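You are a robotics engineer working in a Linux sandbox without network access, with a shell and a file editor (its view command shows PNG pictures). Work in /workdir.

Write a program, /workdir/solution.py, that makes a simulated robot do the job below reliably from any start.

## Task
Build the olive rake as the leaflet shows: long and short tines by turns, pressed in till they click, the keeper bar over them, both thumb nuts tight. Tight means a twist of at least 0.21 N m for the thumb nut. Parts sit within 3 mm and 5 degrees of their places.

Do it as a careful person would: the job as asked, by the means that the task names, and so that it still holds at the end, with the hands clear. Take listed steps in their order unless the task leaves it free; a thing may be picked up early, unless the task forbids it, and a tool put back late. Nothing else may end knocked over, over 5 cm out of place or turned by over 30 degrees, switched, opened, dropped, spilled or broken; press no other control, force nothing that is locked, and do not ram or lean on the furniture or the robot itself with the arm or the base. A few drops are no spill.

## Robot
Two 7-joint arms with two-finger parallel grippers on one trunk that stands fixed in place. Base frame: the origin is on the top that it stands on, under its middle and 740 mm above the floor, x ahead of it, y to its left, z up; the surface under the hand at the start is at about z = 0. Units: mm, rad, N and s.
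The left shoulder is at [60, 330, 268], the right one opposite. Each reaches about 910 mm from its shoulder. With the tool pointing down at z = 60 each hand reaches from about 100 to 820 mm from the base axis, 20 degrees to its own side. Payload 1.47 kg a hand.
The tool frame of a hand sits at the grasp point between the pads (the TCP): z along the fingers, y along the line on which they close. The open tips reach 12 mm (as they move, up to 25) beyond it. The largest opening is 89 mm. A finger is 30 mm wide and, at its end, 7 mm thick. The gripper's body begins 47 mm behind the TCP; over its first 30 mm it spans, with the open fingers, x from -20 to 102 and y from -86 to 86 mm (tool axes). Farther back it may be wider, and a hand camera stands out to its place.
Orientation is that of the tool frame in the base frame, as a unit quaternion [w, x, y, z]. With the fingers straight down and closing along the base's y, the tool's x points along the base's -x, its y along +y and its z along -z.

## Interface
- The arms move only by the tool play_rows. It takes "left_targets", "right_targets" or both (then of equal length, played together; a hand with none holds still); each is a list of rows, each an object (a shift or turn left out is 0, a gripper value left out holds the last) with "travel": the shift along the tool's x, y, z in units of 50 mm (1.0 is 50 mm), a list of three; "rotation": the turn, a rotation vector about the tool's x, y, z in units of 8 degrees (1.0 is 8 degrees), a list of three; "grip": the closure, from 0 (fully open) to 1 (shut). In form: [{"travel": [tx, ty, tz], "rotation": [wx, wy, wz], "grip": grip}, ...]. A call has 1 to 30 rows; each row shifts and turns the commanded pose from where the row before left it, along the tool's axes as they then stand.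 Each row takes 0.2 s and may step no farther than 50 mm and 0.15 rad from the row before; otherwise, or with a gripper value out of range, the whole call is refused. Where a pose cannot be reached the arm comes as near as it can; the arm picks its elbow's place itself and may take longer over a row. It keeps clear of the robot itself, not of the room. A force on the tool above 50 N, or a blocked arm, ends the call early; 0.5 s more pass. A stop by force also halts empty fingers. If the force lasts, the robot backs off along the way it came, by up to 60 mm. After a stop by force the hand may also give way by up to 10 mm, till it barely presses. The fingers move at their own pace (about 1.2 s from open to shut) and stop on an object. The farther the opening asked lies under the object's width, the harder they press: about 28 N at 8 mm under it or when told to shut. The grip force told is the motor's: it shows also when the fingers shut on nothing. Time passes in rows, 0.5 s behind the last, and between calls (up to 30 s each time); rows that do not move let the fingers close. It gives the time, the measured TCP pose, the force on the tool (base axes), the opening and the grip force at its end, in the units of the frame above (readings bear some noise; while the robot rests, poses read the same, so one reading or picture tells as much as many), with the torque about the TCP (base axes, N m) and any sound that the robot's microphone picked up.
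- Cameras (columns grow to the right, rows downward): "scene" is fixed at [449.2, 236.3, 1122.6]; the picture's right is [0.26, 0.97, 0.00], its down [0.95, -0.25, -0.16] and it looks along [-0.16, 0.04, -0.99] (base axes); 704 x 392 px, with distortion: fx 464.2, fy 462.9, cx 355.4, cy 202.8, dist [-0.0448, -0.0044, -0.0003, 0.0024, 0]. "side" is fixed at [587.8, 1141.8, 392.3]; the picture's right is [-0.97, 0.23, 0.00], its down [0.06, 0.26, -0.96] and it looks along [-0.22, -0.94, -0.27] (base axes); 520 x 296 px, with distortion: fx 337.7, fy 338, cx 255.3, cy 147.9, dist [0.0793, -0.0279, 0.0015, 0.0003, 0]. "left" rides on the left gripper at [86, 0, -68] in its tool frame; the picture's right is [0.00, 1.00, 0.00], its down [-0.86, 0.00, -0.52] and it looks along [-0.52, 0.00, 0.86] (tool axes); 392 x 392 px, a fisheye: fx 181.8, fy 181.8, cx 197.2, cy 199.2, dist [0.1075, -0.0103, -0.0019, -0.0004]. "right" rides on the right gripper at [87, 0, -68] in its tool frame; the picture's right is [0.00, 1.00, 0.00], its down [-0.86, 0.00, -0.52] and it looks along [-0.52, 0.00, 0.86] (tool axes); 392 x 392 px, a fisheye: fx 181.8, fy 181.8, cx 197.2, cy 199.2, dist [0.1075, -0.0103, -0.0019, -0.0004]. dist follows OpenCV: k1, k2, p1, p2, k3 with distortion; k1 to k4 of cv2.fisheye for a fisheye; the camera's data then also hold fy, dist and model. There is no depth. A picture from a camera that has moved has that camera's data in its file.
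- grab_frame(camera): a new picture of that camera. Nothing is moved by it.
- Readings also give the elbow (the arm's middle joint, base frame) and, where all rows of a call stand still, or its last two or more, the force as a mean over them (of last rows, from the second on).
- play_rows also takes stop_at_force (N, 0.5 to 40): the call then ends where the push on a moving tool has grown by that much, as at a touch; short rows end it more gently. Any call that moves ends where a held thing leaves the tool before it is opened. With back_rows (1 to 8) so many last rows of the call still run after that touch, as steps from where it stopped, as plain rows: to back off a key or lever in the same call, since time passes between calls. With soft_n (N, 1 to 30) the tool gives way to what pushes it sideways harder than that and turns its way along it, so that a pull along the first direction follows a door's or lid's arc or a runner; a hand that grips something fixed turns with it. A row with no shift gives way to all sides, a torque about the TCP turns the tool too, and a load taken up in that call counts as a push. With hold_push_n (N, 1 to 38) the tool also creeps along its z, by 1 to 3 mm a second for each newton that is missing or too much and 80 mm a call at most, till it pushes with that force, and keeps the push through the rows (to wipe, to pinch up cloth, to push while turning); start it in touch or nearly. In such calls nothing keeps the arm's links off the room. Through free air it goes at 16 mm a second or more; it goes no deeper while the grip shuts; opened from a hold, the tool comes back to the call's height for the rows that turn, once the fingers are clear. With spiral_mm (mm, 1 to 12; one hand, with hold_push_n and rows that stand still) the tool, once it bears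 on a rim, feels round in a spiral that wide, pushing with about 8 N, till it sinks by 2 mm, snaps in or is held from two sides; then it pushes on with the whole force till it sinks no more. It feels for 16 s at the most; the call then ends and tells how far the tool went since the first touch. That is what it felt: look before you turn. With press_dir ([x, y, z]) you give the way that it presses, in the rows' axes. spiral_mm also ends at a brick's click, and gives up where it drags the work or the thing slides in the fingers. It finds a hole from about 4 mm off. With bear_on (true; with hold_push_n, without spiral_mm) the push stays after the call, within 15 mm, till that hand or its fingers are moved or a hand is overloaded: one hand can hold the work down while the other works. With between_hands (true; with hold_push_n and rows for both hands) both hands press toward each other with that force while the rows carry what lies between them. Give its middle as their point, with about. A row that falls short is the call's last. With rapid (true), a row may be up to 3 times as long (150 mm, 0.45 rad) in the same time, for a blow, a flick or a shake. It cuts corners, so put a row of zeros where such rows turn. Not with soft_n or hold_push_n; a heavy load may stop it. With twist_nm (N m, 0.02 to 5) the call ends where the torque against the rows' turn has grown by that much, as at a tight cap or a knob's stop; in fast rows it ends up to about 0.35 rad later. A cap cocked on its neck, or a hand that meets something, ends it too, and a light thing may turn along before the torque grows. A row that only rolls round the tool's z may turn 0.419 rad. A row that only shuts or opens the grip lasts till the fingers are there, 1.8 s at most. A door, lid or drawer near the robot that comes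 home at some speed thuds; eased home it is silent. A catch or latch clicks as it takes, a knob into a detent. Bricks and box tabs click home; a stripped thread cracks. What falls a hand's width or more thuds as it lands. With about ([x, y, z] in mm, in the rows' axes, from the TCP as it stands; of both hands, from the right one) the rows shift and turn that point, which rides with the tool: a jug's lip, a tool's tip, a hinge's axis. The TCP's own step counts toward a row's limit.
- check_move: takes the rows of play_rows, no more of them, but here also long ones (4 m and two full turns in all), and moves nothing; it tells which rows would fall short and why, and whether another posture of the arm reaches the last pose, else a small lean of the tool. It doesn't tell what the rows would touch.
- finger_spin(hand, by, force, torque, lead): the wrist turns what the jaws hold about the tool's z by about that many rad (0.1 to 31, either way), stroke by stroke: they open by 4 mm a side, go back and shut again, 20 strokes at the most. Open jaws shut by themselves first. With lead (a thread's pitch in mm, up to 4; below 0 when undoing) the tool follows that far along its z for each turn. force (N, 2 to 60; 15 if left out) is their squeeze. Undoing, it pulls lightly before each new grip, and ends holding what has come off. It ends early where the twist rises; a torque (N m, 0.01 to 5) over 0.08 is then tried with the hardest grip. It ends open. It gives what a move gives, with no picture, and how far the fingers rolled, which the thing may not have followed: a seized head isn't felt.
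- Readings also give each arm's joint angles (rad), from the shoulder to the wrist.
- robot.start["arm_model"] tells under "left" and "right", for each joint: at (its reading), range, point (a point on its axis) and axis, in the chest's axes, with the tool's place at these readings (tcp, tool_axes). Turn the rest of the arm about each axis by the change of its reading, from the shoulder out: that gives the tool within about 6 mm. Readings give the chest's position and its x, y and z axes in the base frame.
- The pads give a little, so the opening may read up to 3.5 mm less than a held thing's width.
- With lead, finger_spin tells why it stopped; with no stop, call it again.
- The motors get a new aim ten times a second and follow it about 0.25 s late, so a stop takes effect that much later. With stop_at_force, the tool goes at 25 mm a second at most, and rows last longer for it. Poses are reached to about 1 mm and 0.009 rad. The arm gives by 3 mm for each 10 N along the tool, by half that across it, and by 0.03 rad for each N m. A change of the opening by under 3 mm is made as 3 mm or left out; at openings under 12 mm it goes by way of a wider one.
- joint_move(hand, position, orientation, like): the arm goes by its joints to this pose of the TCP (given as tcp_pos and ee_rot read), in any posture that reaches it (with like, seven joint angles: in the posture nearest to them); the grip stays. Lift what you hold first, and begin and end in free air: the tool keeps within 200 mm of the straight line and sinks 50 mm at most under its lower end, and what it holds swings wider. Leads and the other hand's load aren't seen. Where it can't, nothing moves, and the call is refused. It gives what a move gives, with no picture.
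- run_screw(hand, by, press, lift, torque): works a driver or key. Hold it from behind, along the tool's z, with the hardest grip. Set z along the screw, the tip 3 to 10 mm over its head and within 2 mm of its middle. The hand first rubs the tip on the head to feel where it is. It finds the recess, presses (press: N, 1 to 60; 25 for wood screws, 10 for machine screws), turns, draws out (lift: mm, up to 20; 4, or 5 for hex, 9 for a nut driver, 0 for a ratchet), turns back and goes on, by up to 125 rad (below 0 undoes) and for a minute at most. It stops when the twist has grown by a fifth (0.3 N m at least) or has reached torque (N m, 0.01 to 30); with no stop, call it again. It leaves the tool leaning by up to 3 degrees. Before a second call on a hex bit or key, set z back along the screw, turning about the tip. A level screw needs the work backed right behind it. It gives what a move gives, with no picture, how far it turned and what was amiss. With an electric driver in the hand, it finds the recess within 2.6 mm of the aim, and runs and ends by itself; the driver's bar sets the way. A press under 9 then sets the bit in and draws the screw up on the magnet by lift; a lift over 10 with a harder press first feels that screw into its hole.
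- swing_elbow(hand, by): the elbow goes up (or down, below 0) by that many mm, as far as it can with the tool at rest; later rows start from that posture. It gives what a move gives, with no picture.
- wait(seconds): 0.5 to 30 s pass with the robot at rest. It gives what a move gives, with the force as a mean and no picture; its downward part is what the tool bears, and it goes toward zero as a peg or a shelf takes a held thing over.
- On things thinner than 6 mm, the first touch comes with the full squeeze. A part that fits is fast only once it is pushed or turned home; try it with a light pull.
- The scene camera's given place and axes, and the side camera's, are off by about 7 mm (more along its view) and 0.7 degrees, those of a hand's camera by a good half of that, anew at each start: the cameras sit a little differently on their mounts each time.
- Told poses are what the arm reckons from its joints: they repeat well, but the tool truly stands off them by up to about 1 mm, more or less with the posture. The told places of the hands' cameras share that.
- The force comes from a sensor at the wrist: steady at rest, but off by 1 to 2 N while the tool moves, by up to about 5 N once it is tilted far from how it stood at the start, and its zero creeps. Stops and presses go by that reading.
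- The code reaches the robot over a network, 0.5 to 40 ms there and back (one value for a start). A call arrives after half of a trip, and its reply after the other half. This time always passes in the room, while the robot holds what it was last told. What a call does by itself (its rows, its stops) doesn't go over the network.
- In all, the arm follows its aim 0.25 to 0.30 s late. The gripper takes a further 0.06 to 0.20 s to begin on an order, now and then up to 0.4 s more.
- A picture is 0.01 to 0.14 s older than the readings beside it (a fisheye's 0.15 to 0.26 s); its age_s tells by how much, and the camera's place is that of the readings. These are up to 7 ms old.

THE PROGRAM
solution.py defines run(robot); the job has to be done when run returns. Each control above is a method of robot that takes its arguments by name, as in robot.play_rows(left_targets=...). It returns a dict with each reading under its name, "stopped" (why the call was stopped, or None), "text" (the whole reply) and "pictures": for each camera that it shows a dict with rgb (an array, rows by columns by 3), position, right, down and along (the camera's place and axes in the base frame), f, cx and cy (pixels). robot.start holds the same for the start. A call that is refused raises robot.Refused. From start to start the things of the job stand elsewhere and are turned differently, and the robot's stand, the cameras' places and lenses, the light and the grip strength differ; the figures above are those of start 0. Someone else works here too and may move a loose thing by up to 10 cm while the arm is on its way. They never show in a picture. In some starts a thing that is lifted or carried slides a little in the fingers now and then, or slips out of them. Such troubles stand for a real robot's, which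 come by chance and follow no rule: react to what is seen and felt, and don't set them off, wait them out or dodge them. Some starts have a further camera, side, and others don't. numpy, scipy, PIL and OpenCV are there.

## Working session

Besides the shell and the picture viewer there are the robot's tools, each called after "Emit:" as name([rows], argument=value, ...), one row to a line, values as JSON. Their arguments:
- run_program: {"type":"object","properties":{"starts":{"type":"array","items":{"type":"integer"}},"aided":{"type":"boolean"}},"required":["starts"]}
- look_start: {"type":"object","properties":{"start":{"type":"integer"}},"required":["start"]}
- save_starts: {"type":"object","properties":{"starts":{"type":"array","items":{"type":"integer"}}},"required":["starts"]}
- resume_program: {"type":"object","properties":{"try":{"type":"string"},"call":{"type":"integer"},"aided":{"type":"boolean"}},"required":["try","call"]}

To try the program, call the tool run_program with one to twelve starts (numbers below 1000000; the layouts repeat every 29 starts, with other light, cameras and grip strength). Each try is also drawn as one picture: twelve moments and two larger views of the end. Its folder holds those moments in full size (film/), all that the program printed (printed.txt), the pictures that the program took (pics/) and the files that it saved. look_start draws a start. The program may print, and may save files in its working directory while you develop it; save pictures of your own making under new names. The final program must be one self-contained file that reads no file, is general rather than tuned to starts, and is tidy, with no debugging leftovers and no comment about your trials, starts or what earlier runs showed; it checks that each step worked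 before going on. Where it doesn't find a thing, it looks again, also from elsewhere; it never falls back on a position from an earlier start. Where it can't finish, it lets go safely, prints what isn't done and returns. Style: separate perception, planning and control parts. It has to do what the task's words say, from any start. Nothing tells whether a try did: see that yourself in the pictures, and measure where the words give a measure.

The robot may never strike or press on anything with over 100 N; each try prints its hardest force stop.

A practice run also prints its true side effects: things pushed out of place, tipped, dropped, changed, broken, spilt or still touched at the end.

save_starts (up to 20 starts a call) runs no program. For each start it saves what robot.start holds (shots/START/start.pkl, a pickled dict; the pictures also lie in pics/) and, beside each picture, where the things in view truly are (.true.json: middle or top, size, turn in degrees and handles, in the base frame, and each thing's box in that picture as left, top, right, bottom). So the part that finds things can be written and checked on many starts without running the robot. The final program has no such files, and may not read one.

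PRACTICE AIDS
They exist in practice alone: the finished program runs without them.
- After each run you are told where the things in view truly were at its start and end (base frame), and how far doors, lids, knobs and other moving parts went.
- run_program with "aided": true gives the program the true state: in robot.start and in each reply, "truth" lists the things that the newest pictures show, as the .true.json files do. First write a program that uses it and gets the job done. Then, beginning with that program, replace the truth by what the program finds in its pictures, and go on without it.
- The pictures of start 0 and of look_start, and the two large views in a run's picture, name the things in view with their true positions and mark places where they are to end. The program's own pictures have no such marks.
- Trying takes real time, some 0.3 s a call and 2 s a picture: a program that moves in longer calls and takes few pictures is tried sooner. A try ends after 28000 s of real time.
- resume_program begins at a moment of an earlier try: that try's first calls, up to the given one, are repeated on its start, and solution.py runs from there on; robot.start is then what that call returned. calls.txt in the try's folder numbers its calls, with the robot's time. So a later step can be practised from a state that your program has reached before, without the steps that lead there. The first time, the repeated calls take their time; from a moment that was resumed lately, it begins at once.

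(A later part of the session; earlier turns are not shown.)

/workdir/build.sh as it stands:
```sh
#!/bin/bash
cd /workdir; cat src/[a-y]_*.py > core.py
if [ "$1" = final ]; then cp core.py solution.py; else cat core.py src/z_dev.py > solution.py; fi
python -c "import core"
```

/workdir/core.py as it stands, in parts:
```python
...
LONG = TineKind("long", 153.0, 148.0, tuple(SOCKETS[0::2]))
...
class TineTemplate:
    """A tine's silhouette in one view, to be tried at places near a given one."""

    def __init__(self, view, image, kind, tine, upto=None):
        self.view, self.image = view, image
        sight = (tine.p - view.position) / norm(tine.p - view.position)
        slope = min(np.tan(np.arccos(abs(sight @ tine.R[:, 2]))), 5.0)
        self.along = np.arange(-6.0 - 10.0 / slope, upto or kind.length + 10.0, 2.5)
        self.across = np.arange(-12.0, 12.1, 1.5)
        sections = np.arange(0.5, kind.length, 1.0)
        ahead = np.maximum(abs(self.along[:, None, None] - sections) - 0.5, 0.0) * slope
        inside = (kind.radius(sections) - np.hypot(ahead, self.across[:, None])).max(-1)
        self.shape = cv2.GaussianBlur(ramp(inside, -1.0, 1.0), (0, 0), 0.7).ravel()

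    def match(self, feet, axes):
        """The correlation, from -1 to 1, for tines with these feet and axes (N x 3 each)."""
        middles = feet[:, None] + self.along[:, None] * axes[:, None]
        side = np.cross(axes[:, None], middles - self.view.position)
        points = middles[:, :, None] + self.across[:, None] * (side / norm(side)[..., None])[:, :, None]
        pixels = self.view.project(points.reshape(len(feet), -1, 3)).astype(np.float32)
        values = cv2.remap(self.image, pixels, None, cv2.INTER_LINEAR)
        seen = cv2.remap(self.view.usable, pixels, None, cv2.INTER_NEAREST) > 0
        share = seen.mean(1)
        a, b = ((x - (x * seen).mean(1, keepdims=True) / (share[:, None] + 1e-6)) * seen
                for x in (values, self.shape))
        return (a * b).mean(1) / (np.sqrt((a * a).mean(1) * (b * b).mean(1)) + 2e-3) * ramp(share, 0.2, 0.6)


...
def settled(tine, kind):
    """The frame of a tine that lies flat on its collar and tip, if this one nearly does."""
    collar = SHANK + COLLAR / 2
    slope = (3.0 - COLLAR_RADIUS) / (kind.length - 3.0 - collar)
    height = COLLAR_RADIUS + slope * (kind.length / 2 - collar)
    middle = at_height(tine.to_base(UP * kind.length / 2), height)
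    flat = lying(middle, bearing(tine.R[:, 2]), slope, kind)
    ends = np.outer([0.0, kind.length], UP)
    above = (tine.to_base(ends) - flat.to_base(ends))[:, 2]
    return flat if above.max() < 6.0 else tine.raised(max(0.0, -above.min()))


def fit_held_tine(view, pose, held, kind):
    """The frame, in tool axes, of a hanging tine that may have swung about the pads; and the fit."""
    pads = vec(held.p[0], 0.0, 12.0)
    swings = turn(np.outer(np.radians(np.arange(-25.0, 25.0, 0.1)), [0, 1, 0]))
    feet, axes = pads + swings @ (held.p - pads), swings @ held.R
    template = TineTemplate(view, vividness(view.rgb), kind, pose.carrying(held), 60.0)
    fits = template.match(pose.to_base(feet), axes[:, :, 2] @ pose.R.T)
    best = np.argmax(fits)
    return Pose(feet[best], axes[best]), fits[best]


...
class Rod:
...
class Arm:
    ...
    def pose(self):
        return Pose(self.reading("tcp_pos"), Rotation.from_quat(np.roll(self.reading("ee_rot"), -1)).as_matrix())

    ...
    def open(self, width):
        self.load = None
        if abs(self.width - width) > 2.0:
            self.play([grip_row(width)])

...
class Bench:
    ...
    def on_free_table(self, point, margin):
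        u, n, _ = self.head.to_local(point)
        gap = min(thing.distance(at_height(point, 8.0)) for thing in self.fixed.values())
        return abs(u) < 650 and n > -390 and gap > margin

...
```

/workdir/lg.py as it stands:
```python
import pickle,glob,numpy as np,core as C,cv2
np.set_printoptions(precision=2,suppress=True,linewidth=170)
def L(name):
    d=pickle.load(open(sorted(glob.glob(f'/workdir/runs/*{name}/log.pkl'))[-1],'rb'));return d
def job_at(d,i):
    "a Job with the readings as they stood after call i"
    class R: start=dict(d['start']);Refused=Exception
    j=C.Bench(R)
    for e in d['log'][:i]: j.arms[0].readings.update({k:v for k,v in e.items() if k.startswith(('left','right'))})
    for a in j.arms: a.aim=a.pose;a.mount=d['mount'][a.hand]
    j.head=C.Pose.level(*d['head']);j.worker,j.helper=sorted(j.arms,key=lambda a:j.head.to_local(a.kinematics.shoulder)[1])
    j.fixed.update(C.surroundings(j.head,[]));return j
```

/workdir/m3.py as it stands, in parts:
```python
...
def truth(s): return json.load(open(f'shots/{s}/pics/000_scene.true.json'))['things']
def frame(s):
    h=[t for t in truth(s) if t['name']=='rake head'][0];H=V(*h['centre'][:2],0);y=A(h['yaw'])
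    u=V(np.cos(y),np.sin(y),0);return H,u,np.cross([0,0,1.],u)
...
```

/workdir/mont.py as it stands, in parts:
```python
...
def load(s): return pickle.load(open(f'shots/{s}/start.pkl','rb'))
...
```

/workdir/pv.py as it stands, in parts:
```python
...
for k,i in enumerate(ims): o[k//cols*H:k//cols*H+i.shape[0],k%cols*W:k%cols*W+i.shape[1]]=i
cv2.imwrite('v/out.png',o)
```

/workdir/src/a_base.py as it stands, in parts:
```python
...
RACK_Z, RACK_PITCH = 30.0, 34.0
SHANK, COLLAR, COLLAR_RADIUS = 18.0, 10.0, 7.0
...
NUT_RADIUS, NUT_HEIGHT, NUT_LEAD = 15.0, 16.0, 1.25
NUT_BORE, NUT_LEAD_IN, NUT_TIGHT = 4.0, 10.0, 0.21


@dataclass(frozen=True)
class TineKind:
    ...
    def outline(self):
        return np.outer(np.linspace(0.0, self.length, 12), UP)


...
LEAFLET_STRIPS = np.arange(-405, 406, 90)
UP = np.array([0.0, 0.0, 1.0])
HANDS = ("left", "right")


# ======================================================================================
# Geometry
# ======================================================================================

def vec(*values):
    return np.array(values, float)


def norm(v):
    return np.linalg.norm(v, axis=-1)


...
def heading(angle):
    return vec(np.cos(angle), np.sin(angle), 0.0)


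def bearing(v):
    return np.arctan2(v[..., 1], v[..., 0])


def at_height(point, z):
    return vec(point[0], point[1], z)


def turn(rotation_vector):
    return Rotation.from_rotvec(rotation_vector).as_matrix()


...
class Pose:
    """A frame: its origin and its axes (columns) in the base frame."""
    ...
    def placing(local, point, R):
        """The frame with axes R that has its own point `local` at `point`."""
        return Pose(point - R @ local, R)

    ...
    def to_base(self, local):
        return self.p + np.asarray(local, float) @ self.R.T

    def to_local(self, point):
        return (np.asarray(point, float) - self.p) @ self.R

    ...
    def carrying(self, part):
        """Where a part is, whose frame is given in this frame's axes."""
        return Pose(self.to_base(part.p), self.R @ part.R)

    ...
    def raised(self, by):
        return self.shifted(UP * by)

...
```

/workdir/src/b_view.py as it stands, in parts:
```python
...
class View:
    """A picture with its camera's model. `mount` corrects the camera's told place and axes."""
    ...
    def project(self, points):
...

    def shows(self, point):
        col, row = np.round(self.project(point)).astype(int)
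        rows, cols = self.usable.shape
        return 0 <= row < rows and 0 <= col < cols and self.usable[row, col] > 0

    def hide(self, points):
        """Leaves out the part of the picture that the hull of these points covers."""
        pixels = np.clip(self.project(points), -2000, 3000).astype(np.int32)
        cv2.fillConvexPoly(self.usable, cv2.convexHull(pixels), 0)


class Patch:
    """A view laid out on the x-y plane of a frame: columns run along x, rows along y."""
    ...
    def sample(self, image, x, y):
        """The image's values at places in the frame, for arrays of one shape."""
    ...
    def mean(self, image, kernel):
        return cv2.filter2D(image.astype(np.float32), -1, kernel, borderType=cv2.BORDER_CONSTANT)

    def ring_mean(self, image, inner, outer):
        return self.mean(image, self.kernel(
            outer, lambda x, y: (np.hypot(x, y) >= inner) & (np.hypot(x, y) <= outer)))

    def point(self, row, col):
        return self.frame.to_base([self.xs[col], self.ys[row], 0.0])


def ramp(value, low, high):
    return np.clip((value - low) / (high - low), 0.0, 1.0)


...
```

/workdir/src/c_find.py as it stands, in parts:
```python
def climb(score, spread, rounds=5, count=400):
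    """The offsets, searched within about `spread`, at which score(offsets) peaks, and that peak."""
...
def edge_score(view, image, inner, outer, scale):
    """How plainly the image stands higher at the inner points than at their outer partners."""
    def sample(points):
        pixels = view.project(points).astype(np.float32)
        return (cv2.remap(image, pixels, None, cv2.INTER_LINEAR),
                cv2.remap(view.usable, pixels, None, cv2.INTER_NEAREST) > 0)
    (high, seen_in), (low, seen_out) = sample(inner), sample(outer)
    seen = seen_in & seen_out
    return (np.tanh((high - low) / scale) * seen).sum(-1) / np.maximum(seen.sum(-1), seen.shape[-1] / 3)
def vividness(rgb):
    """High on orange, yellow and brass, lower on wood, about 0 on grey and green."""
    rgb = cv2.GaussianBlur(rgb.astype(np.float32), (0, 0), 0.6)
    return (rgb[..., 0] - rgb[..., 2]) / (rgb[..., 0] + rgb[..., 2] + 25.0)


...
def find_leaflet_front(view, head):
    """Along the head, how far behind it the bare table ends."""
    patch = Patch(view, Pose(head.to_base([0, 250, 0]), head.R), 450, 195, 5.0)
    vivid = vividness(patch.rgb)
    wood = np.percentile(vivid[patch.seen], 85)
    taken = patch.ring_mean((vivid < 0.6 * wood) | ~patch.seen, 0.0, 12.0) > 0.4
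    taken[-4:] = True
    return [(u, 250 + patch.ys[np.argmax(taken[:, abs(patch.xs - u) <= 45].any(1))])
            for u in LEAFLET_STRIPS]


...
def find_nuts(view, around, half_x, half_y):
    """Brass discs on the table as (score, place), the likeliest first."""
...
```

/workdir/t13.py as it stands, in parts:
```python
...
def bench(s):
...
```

```bash
cd /workdir && cp -r src keep/src_022 && python - <<'E'
import re
def sub(f,a,b,n=1):
    s=open(f).read();assert s.count(a)>=1,(f,a);open(f,'w').write(s.replace(a,b) if n==0 else s.replace(a,b,n))
sub('src/a_base.py','NUT_BORE, NUT_LEAD_IN, NUT_TIGHT = 4.0, 10.0, 0.21\n','NUT_BORE, NUT_LEAD_IN, NUT_TIGHT = 4.0, 10.0, 0.21\nHUB_RADIUS, HUB_HEIGHT = 8.5, 5.0\nPLATE_Z = 12.0\n')
sub('src/b_view.py','''    def shows(self, point):''','''    def sample(self, image, points):
        """The image's values at rows of points in space, and which of these the view shows."""
        pixels = self.project(points).astype(np.float32).reshape(-1, points.shape[-2], 2)
        values = cv2.remap(image, pixels, None, cv2.INTER_LINEAR)
        seen = cv2.remap(self.usable, pixels, None, cv2.INTER_NEAREST) > 0
        return values.reshape(points.shape[:-1]), seen.reshape(points.shape[:-1])

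    def shows(self, point):''')
sub('src/c_find.py','''    def sample(points):
        pixels = view.project(points).astype(np.float32)
        return (cv2.remap(image, pixels, None, cv2.INTER_LINEAR),
                cv2.remap(view.usable, pixels, None, cv2.INTER_NEAREST) > 0)
    (high, seen_in), (low, seen_out) = sample(inner), sample(outer)
''','''    (high, seen_in), (low, seen_out) = view.sample(image, inner), view.sample(image, outer)
''')
sub('src/c_find.py','''    """Along the head, how far behind it the bare table ends."""
    patch = Patch(view, Pose(head.to_base([0, 250, 0]), head.R), 450, 195, 5.0)
    vivid = vividness(patch.rgb)
    wood = np.percentile(vivid[patch.seen], 85)
    taken = patch.ring_mean((vivid < 0.6 * wood) | ~patch.seen, 0.0, 12.0) > 0.4
    taken[-4:] = True
    return [(u, 250 + patch.ys[np.argmax(taken[:, abs(patch.xs - u) <= 45].any(1))])
            for u in LEAFLET_STRIPS]
''','''    """For each strip along the head, how far behind it the view shows the bare table."""
    patch = Patch(view, Pose(head.to_base([0, 250, 0]), head.R), 450, 195, 5.0)
    wood = max(np.percentile(vividness(view.rgb)[view.usable > 0], 85), 0.25)
    taken = patch.ring_mean((vividness(patch.rgb) < 0.6 * wood) | ~patch.seen, 0.0, 12.0) > 0.4
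    taken[-4:] = True
    return np.array([250 + patch.ys[np.argmax(taken[:, abs(patch.xs - u) <= 45].any(1))]
                     for u in LEAFLET_STRIPS])
''')
E
cat > src/d_tine.py <<'E'
def part_likeness(view):
    """From 0 on wood and on all that is duller, to 1 on the colours of tines and nuts."""
    vivid = vividness(view.rgb)
    wood = np.percentile(vivid[view.usable > 0], 75)
    return ramp(vivid, wood, wood + 0.45 * (1 - wood))


def find_spots(view, around, half_x, half_y):
    """Spots of a part's colour, laid out on the table, as (place, length, breadth)."""
    patch = Patch(view, around.raised(10.0), half_x, half_y, 2.0)
    likeness = cv2.remap(part_likeness(view), patch.pixels, None, cv2.INTER_LINEAR) * patch.seen
    contours, _ = cv2.findContours((likeness > 0.45).astype(np.uint8), cv2.RETR_EXTERNAL,
                                   cv2.CHAIN_APPROX_SIMPLE)
    boxes = [cv2.minAreaRect(contour) for contour in contours]
    return [(at_height(patch.point(round(row), round(col)), 0.0),
             patch.step * (max(size) + 1), patch.step * (min(size) + 1))
            for (col, row), size, _ in boxes]


class Hull:
    """The space that has a part's colour from whichever side it is seen."""

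    def __init__(self, views):
        self.views, self.images = views, [part_likeness(view) for view in views]

    def filling(self, points):
        """From 0 in free air to 1 within a part, for rows of points."""
        values, seen = np.swapaxes([view.sample(image, points)
                                    for view, image in zip(self.views, self.images)], 0, 1)
        return (values * seen).sum(0) / np.maximum(seen.sum(0), 2.0) * (points[..., 2] > -2.0)

    def filled_points(self, place, reach, height, step):
        span = np.arange(-reach, reach, step)
        grid = place + np.stack(np.meshgrid(span, span, np.arange(step / 2, height, step)), -1)
        filling = self.filling(grid)
        return grid[filling > max(0.55, 0.8 * filling.max())]

    def best_line(self, place, length):
        """The middle and the direction of the fullest line of this length near the place."""
        points = self.filled_points(place, 170.0, 190.0, 3.0)
        if len(points) < 20:
            return None
        starts, ends = np.random.default_rng(0).choice(points, (2, 2000))
        axes = ends - starts + (norm(ends - starts) < 10.0)[:, None] * 20.0 * UP
        axes /= norm(axes)[:, None]
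        along = np.linspace(-length, length, 81)
        sums = np.cumsum(self.filling(starts[:, None] + along[:, None] * axes[:, None]) ** 2, 1)
        line, first = np.unravel_index(np.argmax(sums[:, 40:] - sums[:, :-40]), (len(axes), 41))
        return starts[line] + along[first + 20] * axes[line], axes[line]


class TineTemplate:
    """A tine's silhouette in one view, to be tried at places near a given one."""

    def __init__(self, view, image, kind, tine, upto=None):
        self.view, self.image = view, image
        sight = tine.to_base(UP * (upto or kind.length) / 2) - view.position
        slope = np.clip(np.tan(np.arccos(abs(sight @ tine.R[:, 2]) / norm(sight))), 0.3, 5.0)
        self.along = np.arange(-6.0 - 10.0 / slope, upto or kind.length + 10.0, 2.5)
        self.across = np.arange(-12.0, 12.1, 1.5)
        sections = np.arange(0.5, kind.length, 1.0)
        ahead = np.maximum(abs(self.along[:, None, None] - sections) - 0.5, 0.0) * slope
        inside = (kind.radius(sections) - np.hypot(ahead, self.across[:, None])).max(-1)
        self.shape = cv2.GaussianBlur(ramp(inside, -1.0, 1.0), (0, 0), 0.7).ravel()

    def match(self, feet, axes):
        """The correlation, from -1 to 1, for tines with these feet and axes (N x 3 each)."""
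        middles = feet[:, None] + self.along[:, None] * axes[:, None]
        side = np.cross(axes[:, None], middles - self.view.position)
        side /= norm(side)[..., None]
        points = middles[:, :, None] + self.across[:, None] * side[:, :, None]
        values, seen = self.view.sample(self.image, points.reshape(len(feet), -1, 3))
        share = seen.mean(1)
        a, b = ((x - (x * seen).mean(1, keepdims=True) / (share[:, None] + 1e-6)) * seen
                for x in (values, self.shape))
        correlation = (a * b).mean(1) / (np.sqrt((a * a).mean(1) * (b * b).mean(1)) + 2e-3)
        return correlation * ramp(share, 0.2, 0.6)


def frame_along(axis, point, along):
    """The frame with this z and a level y that has `point` so far along its z."""
    R = turn(UP * bearing(axis)) @ turn([0.0, np.arctan2(norm(axis[:2]), axis[2]), 0.0])
    return Pose.placing(UP * along, point, R)


def fit_fallen_tine(views, place, kind):
    """The frame (z from foot to tip) of a tine that lies, leans or stands near the place, or None."""
    hull, half = Hull(views), kind.length / 2
    line = hull.best_line(place, kind.length)
    best = (0.45, None)
    for sense in (1.0, -1.0) if line else ():
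        rough = frame_along(sense * line[1], line[0], half)
        templates = [TineTemplate(view, image, kind, rough) for view, image in zip(views, hull.images)]

        def feet_and_axes(trials):
            axes = turn(trials[:, 3:] @ rough.R.T[:2]) @ rough.R[:, 2]
            return rough.to_base(UP * half + trials[:, :3]) - half * axes, axes

        offsets, fit = climb(lambda trials: np.mean([template.match(*feet_and_axes(trials))
                                                     for template in templates], 0),
                             [4.0, 4.0, 14.0, 0.06, 0.06], rounds=7, count=300)
        if fit > best[0]:
            (foot,), (axis,) = feet_and_axes(offsets[None])
            best = (fit, settled(frame_along(axis, foot, 0.0), kind))
    return best[1]


def settled(tine, kind):
    """The frame of a tine that lies flat on its collar and tip, if this one nearly does."""
    collar = SHANK + COLLAR / 2
    slope = (3.0 - COLLAR_RADIUS) / (kind.length - 3.0 - collar)
    height = COLLAR_RADIUS + slope * (kind.length / 2 - collar)
    middle = at_height(tine.to_base(UP * kind.length / 2), height)
    flat = frame_along(heading(bearing(tine.R[:, 2])) + UP * slope, middle, kind.length / 2)
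    above = (tine.to_base(kind.outline) - flat.to_base(kind.outline))[:, 2]
    return flat if above.max() < 4.0 else tine.raised(max(0.0, -tine.to_base(kind.outline)[:, 2].min()))


def fit_held_tine(view, pose, held, kind):
    """The frame, in tool axes, of a hanging tine that may have swung about the pads; and the fit."""
    pads = vec(held.p[0], 0.0, 12.0)
    swings = turn(np.outer(np.radians(np.arange(-25.0, 25.0, 0.1)), [0, 1, 0]))
    feet, axes = pads + swings @ (held.p - pads), swings @ held.R
    template = TineTemplate(view, vividness(view.rgb), kind, pose.carrying(held), 60.0)
    fits = template.match(pose.to_base(feet), axes[:, :, 2] @ pose.R.T)
    best = np.argmax(fits)
    return Pose(feet[best], axes[best]), fits[best]


def fit_fallen_nut(views, place):
    """The frame (z from hub to face) of a nut that lies any way up near the place, or None."""
    hull = Hull(views)
    points = hull.filled_points(place, 40.0, 50.0, 2.0)
    if len(points) < 200:
        return None
    middle = np.median(points, 0)

    def frames(values, floor):
        """For rows of x, y, tilt and yaw: the nut's origins and axes when it bears on the floor."""
        R = turn(values[:, 3:] * UP) @ turn(values[:, 2:3] * vec(0, 1, 0))
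        origins = values[:, :3] * vec(1, 1, 0) - R @ NUT_MIDDLE * vec(1, 1, 0)
        return origins + np.outer(floor - (R[:, 2] @ NUT_OUTLINE.T).min(1), UP), R

    def score(values, floor):
        origins, R = frames(values, floor)
        return hull.filling(origins[:, None] + NUT_OUTLINE @ R.transpose(0, 2, 1)).mean(1)

    results = []
    for floor, tilt in itertools.product((0.0, PLATE_Z, RACK_Z), np.linspace(0.0, np.pi, 5)):
        seeds = np.array([[*middle[:2], tilt, yaw] for yaw in np.arange(16) * np.pi / 8])
        seed = seeds[np.argmax(score(seeds, floor))]
        offsets, fit = climb(lambda trials: score(seed + trials, floor), [4.0, 4.0, 0.45, 0.45])
        (origin,), (R,) = frames((seed + offsets)[None], floor)
        results.append((fit, Pose(origin, R)))
    fit, nut = max(results, key=lambda result: result[0])
    return nut if fit > 0.55 else None


E
python - <<'E'
def sub(f,a,b,n=1):
    s=open(f).read();assert s.count(a)>=1,(f,a);open(f,'w').write(s.replace(a,b) if n==0 else s.replace(a,b,n))
sub('/workdir/src/a_base.py','''HANDS = ("left", "right")
''','''HANDS = ("left", "right")

NUT_MIDDLE = UP * (HUB_HEIGHT + NUT_HEIGHT) / 2
NUT_OUTLINE = np.array([(radius * np.cos(angle), radius * np.sin(angle), z)
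                        for radius, z in [(HUB_RADIUS, 0.0), (NUT_RADIUS, HUB_HEIGHT), (NUT_RADIUS, NUT_HEIGHT)]
                        for angle in np.arange(16) * np.pi / 8])
''')
E
./build.sh
cat > t16.py <<'E'
# spots as nut candidates in the saved scene pictures, against find_nuts
from t13 import *
from m3 import truth
from mont import load
bad=0
for s in range(49):
    j=bench(s);T=truth(s);nuts=[at_height(t['centre'],0) for t in T if t['name']=='thumb nut']
    v=View(load(s)['pictures']['scene'])
    for name,thing in j.fixed.items():
        if name.startswith(('mast','tine')):
            for p in thing.outline(): v.hide(p)
    sp=[(p,l,b) for p,l,b in find_spots(v,j.head,650,390) if l>18 and b>12]
    fn=[p for sc,p in find_nuts(v,j.head,650,390) if sc>0.25 and j.on_free_table(p,5)]
    o=[]
    for n in nuts:
        m=[(l,b) for p,l,b in sp if norm(p-n)<35]
        o.append((tuple(int(x) for x in m[0]) if m else None,int(any(norm(p-n)<35 for p in fn))))
    false=[(j.head.to_local(p)[:2].round().astype(int).tolist(),int(l),int(b)) for p,l,b in sp if min(norm(p-n) for n in nuts)>35 and l<50 and b>18 and j.on_free_table(p,5)]
    print(s,o,false or '',end=' | ' if s%2==0 else '\n')
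E
python t16.py
```

```text
0 [(None, 1), ((32, 30), 1)]  | 1 [((31, 29), 1), ((33, 30), 1)] 
2 [((30, 30), 1), ((32, 28), 1)]  | 3 [((32, 30), 1), ((34, 32), 1)] 
4 [((30, 30), 1), ((32, 30), 1)]  | 5 [((30, 28), 1), ((30, 30), 1)] 
6 [((38, 38), 1), ((40, 40), 1)] [([-18, 52], 40, 22)] | 7 [((30, 30), 1), ((34, 32), 1)] 
8 [((39, 37), 1), ((35, 30), 1)]  | 9 [((30, 30), 1), ((31, 30), 1)] 
10 [((34, 32), 1), ((31, 30), 1)]  | 11 [((38, 38), 1), ((44, 44), 1)] 
12 [((30, 30), 1), ((30, 30), 1)]  | 13 [(None, 0), ((32, 32), 1)] 
14 [((36, 32), 1), ((44, 30), 1)] [([174, 46], 36, 18)] | 15 [((33, 30), 1), (None, 0)] 
16 [((36, 32), 1), (None, 0)]  | 17 [((30, 28), 1), ((33, 26), 1)] 
18 [((36, 30), 1), ((30, 28), 1)]  | 19 [((32, 32), 1), ((32, 32), 1)] 
20 [((30, 28), 1), ((33, 28), 1)]  | 21 [((30, 26), 1), ((33, 25), 0)] 
22 [((31, 20), 1), ((32, 30), 1)]  | 23 [((34, 30), 1), ((34, 30), 1)] 
24 [((34, 32), 1), ((34, 30), 1)]  | 25 [((36, 34), 1), ((39, 34), 1)] 
26 [((30, 28), 1), ((34, 32), 1)]  | 27 [((34, 30), 1), ((38, 36), 1)] 
28 [((30, 28), 1), ((32, 30), 1)]  | 29 [(None, 1), ((31, 31), 1)] 
30 [((31, 30), 1), ((30, 30), 1)]  | 31 [((34, 31), 1), ((31, 25), 1)] 
32 [((30, 30), 1), ((30, 30), 1)]  | 33 [((40, 38), 1), ((40, 38), 1)] 
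34 [((30, 27), 1), (None, 0)]  | 35 [((36, 32), 1), ((34, 30), 1)] 
36 [((31, 31), 1), ((34, 33), 1)]  | 37 [((32, 30), 1), ((34, 29), 1)] 
38 [((34, 34), 1), ((36, 32), 1)]  | 39 [((35, 31), 0), ((34, 18), 1)] 
40 [((30, 28), 1), ((31, 29), 1)]  | 41 [((32, 30), 1), ((31, 30), 1)] 
42 [((30, 28), 1), ((33, 28), 1)]  | 43 [((30, 28), 1), ((30, 28), 1)] 
44 [(None, 0), ((34, 30), 1)]  | 45 [((36, 36), 1), ((35, 26), 1)] 
46 [((38, 38), 1), ((54, 35), 1)]  | 47 [((36, 35), 1), ((38, 34), 1)] 
48 [((31, 30), 1), ((32, 30), 1)]  | 
```

```bash
cd /workdir && cat > t17.py <<'E'
from lg import *
from core import *
import time
def views(d,calls):
    out=[]
    for c in calls:
        j=job_at(d,c-1);v=j.worker.view(list(d['log'][c-1]['pictures'].values())[0])
        for t in d['log'][c-1]['truth']:
            if 'tine' in t['name'] and t['tilt']<3 and (abs(j.head.to_local(t['centre'])[1])<20):
                L_=t['size'][2];f=np.array(t['centre'])-UP*L_/2
                for p in Rod(f,f+UP*(L_-4),4.5).outline(): v.hide(p)
        out.append(v)
    return out,j.head
d=L('022_start88')
for calls in [(133,137,141,149),(154,158,166,170),(129,145,162),(166,170,174)]:
    vs,H=views(d,calls);t0=time.time()
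    tr=[t for t in d['log'][calls[0]-1]['truth'] if 'tine' in t['name'] and abs(H.to_local(t['centre'])[1])>30][0]
    f=fit_fallen_tine(vs,H.to_base([50,-50,0]),LONG)
    print(calls,tr['tilt'],None if f is None else ((f.to_base(UP*76.5)-tr['centre']).round(1),f.R[:,2].round(3)),round(time.time()-t0,1),[(H.to_local(p)[:2].round(),int(l),int(b)) for p,l,b in find_spots(vs[0],Pose(H.to_base([0,-70,0]),H.R),300,300) if l>15])
d=L('022_start5')
for calls in [(663,668,658+10),(681,685,690),(704,708,712),(825,841,856,860),(821,825,832),(429,433,438)]:
    vs,H=views(d,calls);t0=time.time()
    tr=[t for t in d['log'][calls[0]-1]['truth'] if t['name']=='thumb nut'][0]
    f=fit_fallen_nut(vs,at_height(tr['centre'],0)+vec(8,-6,0))
    print(calls,tr['tilt'],None if f is None else ((f.to_base(UP*8)-tr['centre']).round(1),np.degrees(np.arccos(f.R[2,2])).round()),round(time.time()-t0,1))
E
python t17.py
```

```text
(133, 137, 141, 149) 0 (array([ 0.3, -0.5,  0.3]), array([-0.,  0.,  1.])) 2.6 [(array([-208.,  -10.]), 34, 16), (array([ 64., -80.]), 98, 14), (array([ 208., -162.]), 40, 32), (array([ 296., -246.]), 28, 10)]
(154, 158, 166, 170) 0 (array([-0.1, -0.8,  0.9]), array([-0.01, -0.  ,  1.  ])) 2.4 [(array([-214.,  -16.]), 53, 19), (array([-132.,   -2.]), 356, 48)]
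(129, 145, 162) 0 (array([ 0.1, -0.3,  1. ]), array([-0.,  0.,  1.])) 1.7 [(array([284.,  12.]), 15, 6), (array([  6., -46.]), 78, 14), (array([ 204., -162.]), 32, 28), (array([ 296., -246.]), 26, 8)]
(166, 170, 174) 0 (array([-0.1, -0.8,  0.5]), array([-0.01, -0.  ,  1.  ])) 1.7 [(array([-244.,   60.]), 38, 10), (array([-248.,  -18.]), 28, 16), (array([-174.,  -20.]), 98, 18), (array([ -38., -100.]), 140, 12), (array([ 206., -160.]), 35, 30), (array([ 296., -242.]), 26, 8)]
(663, 668, 668) 0 (array([ 4.9, -1.4,  7. ]), np.float64(90.0)) 0.3
(681, 685, 690) 147 (array([ 4.7,  1.3, -0. ]), np.float64(55.0)) 0.3
(704, 708, 712) 180 (array([3.4, 0.4, 7.2]), np.float64(91.0)) 0.3
(825, 841, 856, 860) 90 None 0.3
(821, 825, 832) 90 (array([-0.5, -2.7, -0.3]), np.float64(53.0)) 0.3
(429, 433, 438) 0 (array([2.2, 0.5, 7. ]), np.float64(90.0)) 0.3
```

```bash
cd /workdir && python - <<'E'
s=open('src/d_tine.py').read()
s=s[:s.index('def fit_fallen_nut')]+'''class NutTemplate:
    """A nut's silhouette in one view, to be tried in any attitude near a given place."""

    def __init__(self, view, image, place):
        self.frame = frame_along(view.position - place, place, 0.0)
        patch = Patch(view, self.frame, 28.0, 28.0, 1.5)
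        values = cv2.remap(ramp(image, 0.1, 0.7), patch.pixels, None, cv2.INTER_LINEAR)[patch.seen]
        self.values = values - values.sum() / max(len(values), 1)
        self.places = np.stack(np.meshgrid(patch.xs, patch.ys), -1)[patch.seen]

    def match(self, origins, axes):
        """The correlation, from -1 to 1, for nuts with these origins and axes (N x 3 each)."""
        if len(self.values) < 500:
            return np.zeros(len(origins))
        axes = axes @ self.frame.R
        lean, facing = norm(axes[:, :2])[:, None] + 1e-6, abs(axes[:, 2:]) + 0.02
        x, y = np.moveaxis(self.places - self.frame.to_local(origins)[:, None, :2], -1, 0)
        along = (x * axes[:, :1] + y * axes[:, 1:2]) / lean
        across = (y * axes[:, :1] - x * axes[:, 1:2]) / lean
        shape = 0.0
        for radius, low, high in [(HUB_RADIUS, 0.0, HUB_HEIGHT), (NUT_RADIUS, HUB_HEIGHT, NUT_HEIGHT)]:
            beyond = abs(along - lean * (low + high) / 2) - lean * (high - low) / 2
            rim = facing * np.sqrt(np.maximum(radius ** 2 - across ** 2, 0.0))
            shape = np.maximum(shape, ramp(np.minimum(rim - beyond, radius - abs(across)), -1.5, 1.0))
        shape -= shape.mean(1, keepdims=True)
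        return shape @ self.values / (norm(shape) * norm(self.values) + 1.0)


def fit_fallen_nut(views, place):
    """The frame (z from hub to face) of a nut that lies any way up near the place, or None."""
    hull = Hull(views)
    points = hull.filled_points(place, 40.0, 50.0, 2.0)
    if len(points) < 200:
        return None
    middle = np.median(points, 0)
    templates = [NutTemplate(view, image, middle) for view, image in zip(views, hull.images)]

    def frames(values, floor):
        """For rows of x, y, tilt and yaw: the nut's origins and axes when it bears on the floor."""
        R = turn(values[:, 3:] * UP) @ turn(values[:, 2:3] * vec(0, 1, 0))
        origins = (values[:, :3] - R @ NUT_MIDDLE) * vec(1, 1, 0)
        return origins + np.outer(floor - (R[:, 2] @ NUT_OUTLINE.T).min(1), UP), R[:, :, 2]

    def score(values, floor):
        return np.mean([template.match(*frames(values, floor)) for template in templates], 0)

    best = (0.6, None)
    floors = [floor for floor in (0.0, PLATE_Z, RACK_Z) if -4.0 < middle[2] - floor < 24.0]
    for floor, tilt in itertools.product(floors, np.linspace(0.0, np.pi, 5)):
        seeds = np.array([[*middle[:2], tilt, yaw] for yaw in np.arange(16) * np.pi / 8])
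        seed = seeds[np.argmax(score(seeds, floor))]
        offsets, fit = climb(lambda trials: score(seed + trials, floor), [4.0, 4.0, 0.45, 0.45], count=150)
        if fit > best[0]:
            (origin,), (axis,) = frames((seed + offsets)[None], floor)
            best = (fit, frame_along(axis, origin, 0.0))
    return best[1]


'''
open('src/d_tine.py','w').write(s)
E
./build.sh; sed -i 's/^for calls in \[(133.*/for calls in []:/' t17.py; python t17.py
```

```text
(663, 668, 668) 0 (array([ 5.1, -0.2, 12.1]), np.float64(180.0)) 1.7
(681, 685, 690) 147 (array([ 4.2,  3.7, -2.3]), np.float64(39.0)) 1.6
(704, 708, 712) 180 (array([ 4.9, -2.2,  4. ]), np.float64(40.0)) 2.0
(825, 841, 856, 860) 90 (array([ 3.3, -0. ,  2.4]), np.float64(103.0)) 2.7
(821, 825, 832) 90 (array([ 1.2, -1.1,  2.4]), np.float64(103.0)) 2.1
(429, 433, 438) 0 (array([ 3.2, -1.4,  3.9]), np.float64(40.0)) 2.0
```

```bash
cd /workdir && cat > t18.py <<'E'
from t17 import *
rows=[]
for calls in [(663,668,433),(681,685,690),(704,708,712),(825,841,856)]:
    vs,H=views(d,calls);ims=[]
    for c,v in zip(calls,vs):
        tr=[t for t in d['log'][c-1]['truth'] if t['name']=='thumb nut'][0];c0=np.array(tr['centre'])
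        P=Patch(v,frame_along(v.position-c0,c0,0),28,28,.35);lk=cv2.remap(part_likeness(v),P.pixels,None,1)
        a=np.clip(P.rgb[:,:,::-1],0,255).astype(np.uint8).copy();b=cv2.cvtColor((lk*255*P.seen).astype(np.uint8),8)
        for im in (a,b): cv2.circle(im,(80,80),43,(0,0,255),1)
        cv2.putText(a,'%d %.0f'%(c,np.degrees(np.arccos(P.frame.R[2,2]))),(3,14),0,.5,(0,255,255),1);ims+=[a,b]
    rows.append(np.hstack(ims))
cv2.imwrite('v/out.png',np.vstack(rows))
E
python t18.py >/dev/null
```

```text
(no output)
```

View /workdir/v/out.png

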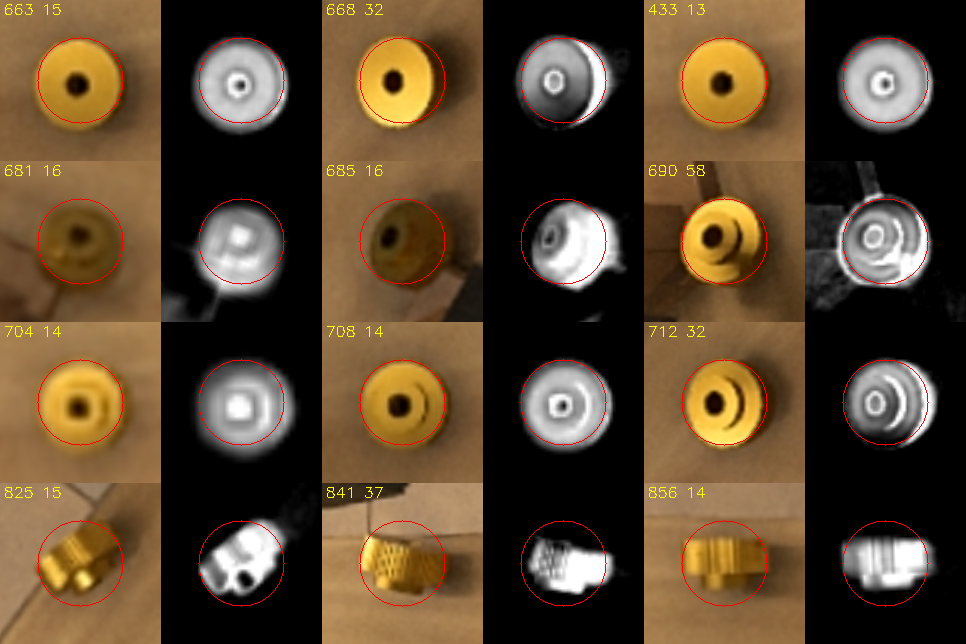

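```bash
cd /workdir && python - <<'E'
def sub(f,a,b,n=1):
    s=open(f).read();assert s.count(a)>=1,(f,a);open(f,'w').write(s.replace(a,b) if n==0 else s.replace(a,b,n))
f='src/d_tine.py'
sub(f,'''    def __init__(self, view, image, place):
        self.frame = frame_along(view.position - place, place, 0.0)
        patch = Patch(view, self.frame, 28.0, 28.0, 1.5)
        values = cv2.remap(ramp(image, 0.1, 0.7), patch.pixels, None, cv2.INTER_LINEAR)[patch.seen]
''','''    def __init__(self, view, place):
        self.frame = frame_along(view.position - place, place, 0.0)
        patch = Patch(view, self.frame, 28.0, 28.0, 1.5)
        _, green, blue = np.moveaxis(patch.rgb, -1, 0)
        wood = np.percentile(blue / (green + 1.0), 60)
        values = ramp((wood * green - blue) / (np.percentile(green, 60) + 1.0), 0.06, 0.24)[patch.seen]
''')
sub(f,'''        shape -= shape.mean(1, keepdims=True)
''','''        mouth = lean * NUT_HEIGHT * (axes[:, 2:] > 0.0)
        shape *= ramp(np.hypot((along - mouth) / facing, across), NUT_BORE - 1.0, NUT_BORE + 1.0)
        shape -= shape.mean(1, keepdims=True)
''')
sub(f,'[NutTemplate(view, image, middle) for view, image in zip(views, hull.images)]','[NutTemplate(view, middle) for view in views]')
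sub(f,'''        if fit > best[0]:
            (origin,)''','''        if DEBUG: print('   ', floor, round(fit, 3), np.degrees((seed + offsets)[2]).round())
        if fit > best[0]:
            (origin,)''')
sub('src/a_base.py','PLATE_Z = 12.0\n','PLATE_Z = 12.0\nDEBUG = False\n')
E
./build.sh; sed -i 's/^d=L(.022_start5.)/d=L("022_start5");C.DEBUG=__name__=="__main__"/' t17.py; python t17.py | tr -s ' ' | awk '{ if ($0 ~ /^ /) printf "%s;", $0; else print "\n" $0}'
```

```text
 0.0 0.671 8.0; 0.0 0.772 69.0; 0.0 0.761 76.0; 0.0 0.761 76.0; 0.0 0.737 215.0; 12.0 0.886 11.0; 12.0 0.882 14.0; 12.0 0.852 79.0; 12.0 0.869 157.0; 12.0 0.855 170.0;
(663, 668, 668) 0 (array([ 7.5, 0.6, 13.5]), np.float64(11.0)) 2.3
 0.0 0.908 45.0; 0.0 0.896 44.0; 0.0 0.923 137.0; 0.0 0.923 138.0; 0.0 0.924 221.0; 12.0 0.746 -0.0; 12.0 0.729 36.0; 12.0 0.704 44.0; 12.0 0.819 174.0; 12.0 0.824 180.0;
(681, 685, 690) 147 (array([1.8, 1.1, 1.9]), np.float64(139.0)) 2.4
 0.0 0.941 29.0; 0.0 0.942 29.0; 0.0 0.898 61.0; 0.0 0.918 148.0; 0.0 0.917 212.0; 12.0 0.865 0.0; 12.0 0.858 37.0; 12.0 0.825 67.0; 12.0 0.893 180.0; 12.0 0.893 180.0;
(704, 708, 712) 180 (array([ 4.5, -0.9, 3.1]), np.float64(29.0)) 2.1
 0.0 0.642 35.0; 0.0 0.773 75.0; 0.0 0.803 101.0; 0.0 0.812 103.0; 0.0 0.657 213.0; 12.0 0.69 49.0; 12.0 0.776 77.0; 12.0 0.807 90.0; 12.0 0.779 105.0; 12.0 0.646 214.0;
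(825, 841, 856, 860) 90 (array([3.5, 3.1, 2.4]), np.float64(103.0)) 2.9
 0.0 0.819 -28.0; 0.0 0.92 73.0; 0.0 0.901 106.0; 0.0 0.902 106.0; 0.0 0.832 210.0; 12.0 0.775 -34.0; 12.0 0.797 48.0; 12.0 0.786 58.0; 12.0 0.765 149.0; 12.0 0.772 145.0;
(821, 825, 832) 90 (array([1.6, 0.5, 1.2]), np.float64(73.0)) 2.3
 0.0 0.954 -13.0; 0.0 0.952 18.0; 0.0 0.913 66.0; 0.0 0.945 169.0; 0.0 0.947 198.0; 12.0 0.894 0.0; 12.0 0.893 3.0; 12.0 0.842 123.0; 12.0 0.905 167.0; 12.0 0.92 180.0;
(429, 433, 438) 0 (array([2.4, 1. , 1.7]), np.float64(13.0)) 2.4
```

```bash
cd /workdir && python - <<'E'
s=open('src/d_tine.py').read()
s=s[:s.index('class NutTemplate')]+'''def nut_matches(view, place, axes):
    """How well a nut near the place matches the view with each of these axes, from -1 to 1."""
    frame = frame_along(view.position - place, place, 0.0)
    patch = Patch(view, frame, 30.0, 30.0, 1.0)
    if patch.seen.mean() < 0.8:
        return np.zeros(len(axes))
    _, green, blue = np.moveaxis(patch.rgb, -1, 0)
    wood = np.percentile(blue / (green + 1.0), 60)
    brass = ramp((wood * green - blue) / (np.percentile(green, 60) + 1.0), 0.06, 0.24)
    values, places = brass[patch.seen], np.stack(np.meshgrid(patch.xs, patch.ys), -1)[patch.seen]
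    x, y = (places - np.average(places, 0, (values > 0.5) * (norm(places) < 24.0) + 1e-9)).T
    axes = axes @ frame.R
    lean, facing = norm(axes[:, :2])[:, None] + 1e-6, abs(axes[:, 2:]) + 0.02
    along = (x * axes[:, :1] + y * axes[:, 1:2]) / lean + lean * (NUT_MIDDLE[2] - 0.5)
    across = (y * axes[:, :1] - x * axes[:, 1:2]) / lean
    shape = 0.0
    for radius, low, high in [(HUB_RADIUS, 0.0, HUB_HEIGHT), (NUT_RADIUS, HUB_HEIGHT, NUT_HEIGHT)]:
        beyond = abs(along - lean * (low + high) / 2) - lean * (high - low) / 2
        rim = facing * np.sqrt(np.maximum(radius ** 2 - across ** 2, 0.0))
        shape = np.maximum(shape, ramp(np.minimum(rim - beyond, radius - abs(across)), -1.0, 1.0))
    mouth = lean * NUT_HEIGHT * (axes[:, 2:] > 0.0)
    shape *= ramp(np.hypot((along - mouth) / facing, across), NUT_BORE - 1.0, NUT_BORE + 1.0)
    shape, values = shape - shape.mean(1, keepdims=True), values - values.mean()
    return shape @ values / (norm(shape) * norm(values) + 1.0)


def fit_fallen_nut(views, place):
    """The frame (z from hub to face) of a nut that lies any way up near the place, or None."""
    points = Hull(views).filled_points(place, 40.0, 50.0, 2.0)
    if len(points) < 200:
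        return None
    middle = np.median(points, 0)
    axes = np.array([np.sin(tilt) * heading(yaw) + np.cos(tilt) * UP
                     for tilt in np.radians(np.arange(0, 181, 10)) for yaw in np.radians(np.arange(0, 360, 8))])
    fits = np.mean([nut_matches(view, middle, axes) for view in views], 0)
    if DEBUG: print('   ', middle[2], fits.reshape(19, -1).max(1).round(2))
    nut = frame_along(axes[np.argmax(fits)], middle, NUT_MIDDLE[2])
    lowest = nut.to_base(NUT_OUTLINE)[:, 2].min()
    floor = min((0.0, PLATE_Z, RACK_Z), key=lambda floor: abs(floor + 3.0 - lowest))
    return nut.raised(floor - lowest) if fits.max() > 0.55 else None


'''
open('src/d_tine.py','w').write(s)
E
./build.sh; python t17.py
```

```text
    9.0 [0.96 0.96 0.96 0.95 0.93 0.92 0.91 0.9  0.88 0.85 0.89 0.91 0.92 0.92 0.92 0.94 0.95 0.95 0.94]
(663, 668, 668) 0 (array([12.4,  0.1,  1.4]), np.float64(10.0)) 0.6
    11.0 [0.87 0.89 0.91 0.92 0.93 0.93 0.92 0.91 0.88 0.88 0.88 0.9  0.92 0.94 0.94 0.93 0.91 0.88 0.86]
(681, 685, 690) 147 (array([6.9, 2.8, 1.8]), np.float64(140.0)) 0.6
    17.0 [0.94 0.94 0.95 0.95 0.93 0.92 0.92 0.91 0.89 0.86 0.89 0.91 0.92 0.92 0.93 0.93 0.93 0.94 0.94]
(704, 708, 712) 180 (array([ 9.1, -2.6,  3.2]), np.float64(30.0)) 0.6
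    15.0 [0.65 0.66 0.67 0.69 0.72 0.75 0.79 0.84 0.89 0.92 0.91 0.87 0.83 0.78 0.73 0.69 0.67 0.66 0.65]
(825, 841, 856, 860) 90 (array([ 9.8, -0.3,  1. ]), np.float64(90.0)) 0.8
    13.0 [0.76 0.78 0.81 0.84 0.85 0.84 0.87 0.93 0.94 0.92 0.9  0.92 0.9  0.88 0.87 0.84 0.82 0.78 0.76]
(821, 825, 832) 90 (array([3.2, 2.1, 1.3]), np.float64(80.0)) 0.6
    17.0 [0.96 0.96 0.96 0.96 0.95 0.94 0.93 0.91 0.88 0.84 0.88 0.91 0.93 0.93 0.94 0.95 0.95 0.95 0.95]
(429, 433, 438) 0 (array([4.2, 0.4, 1.4]), np.float64(10.0)) 0.6
```

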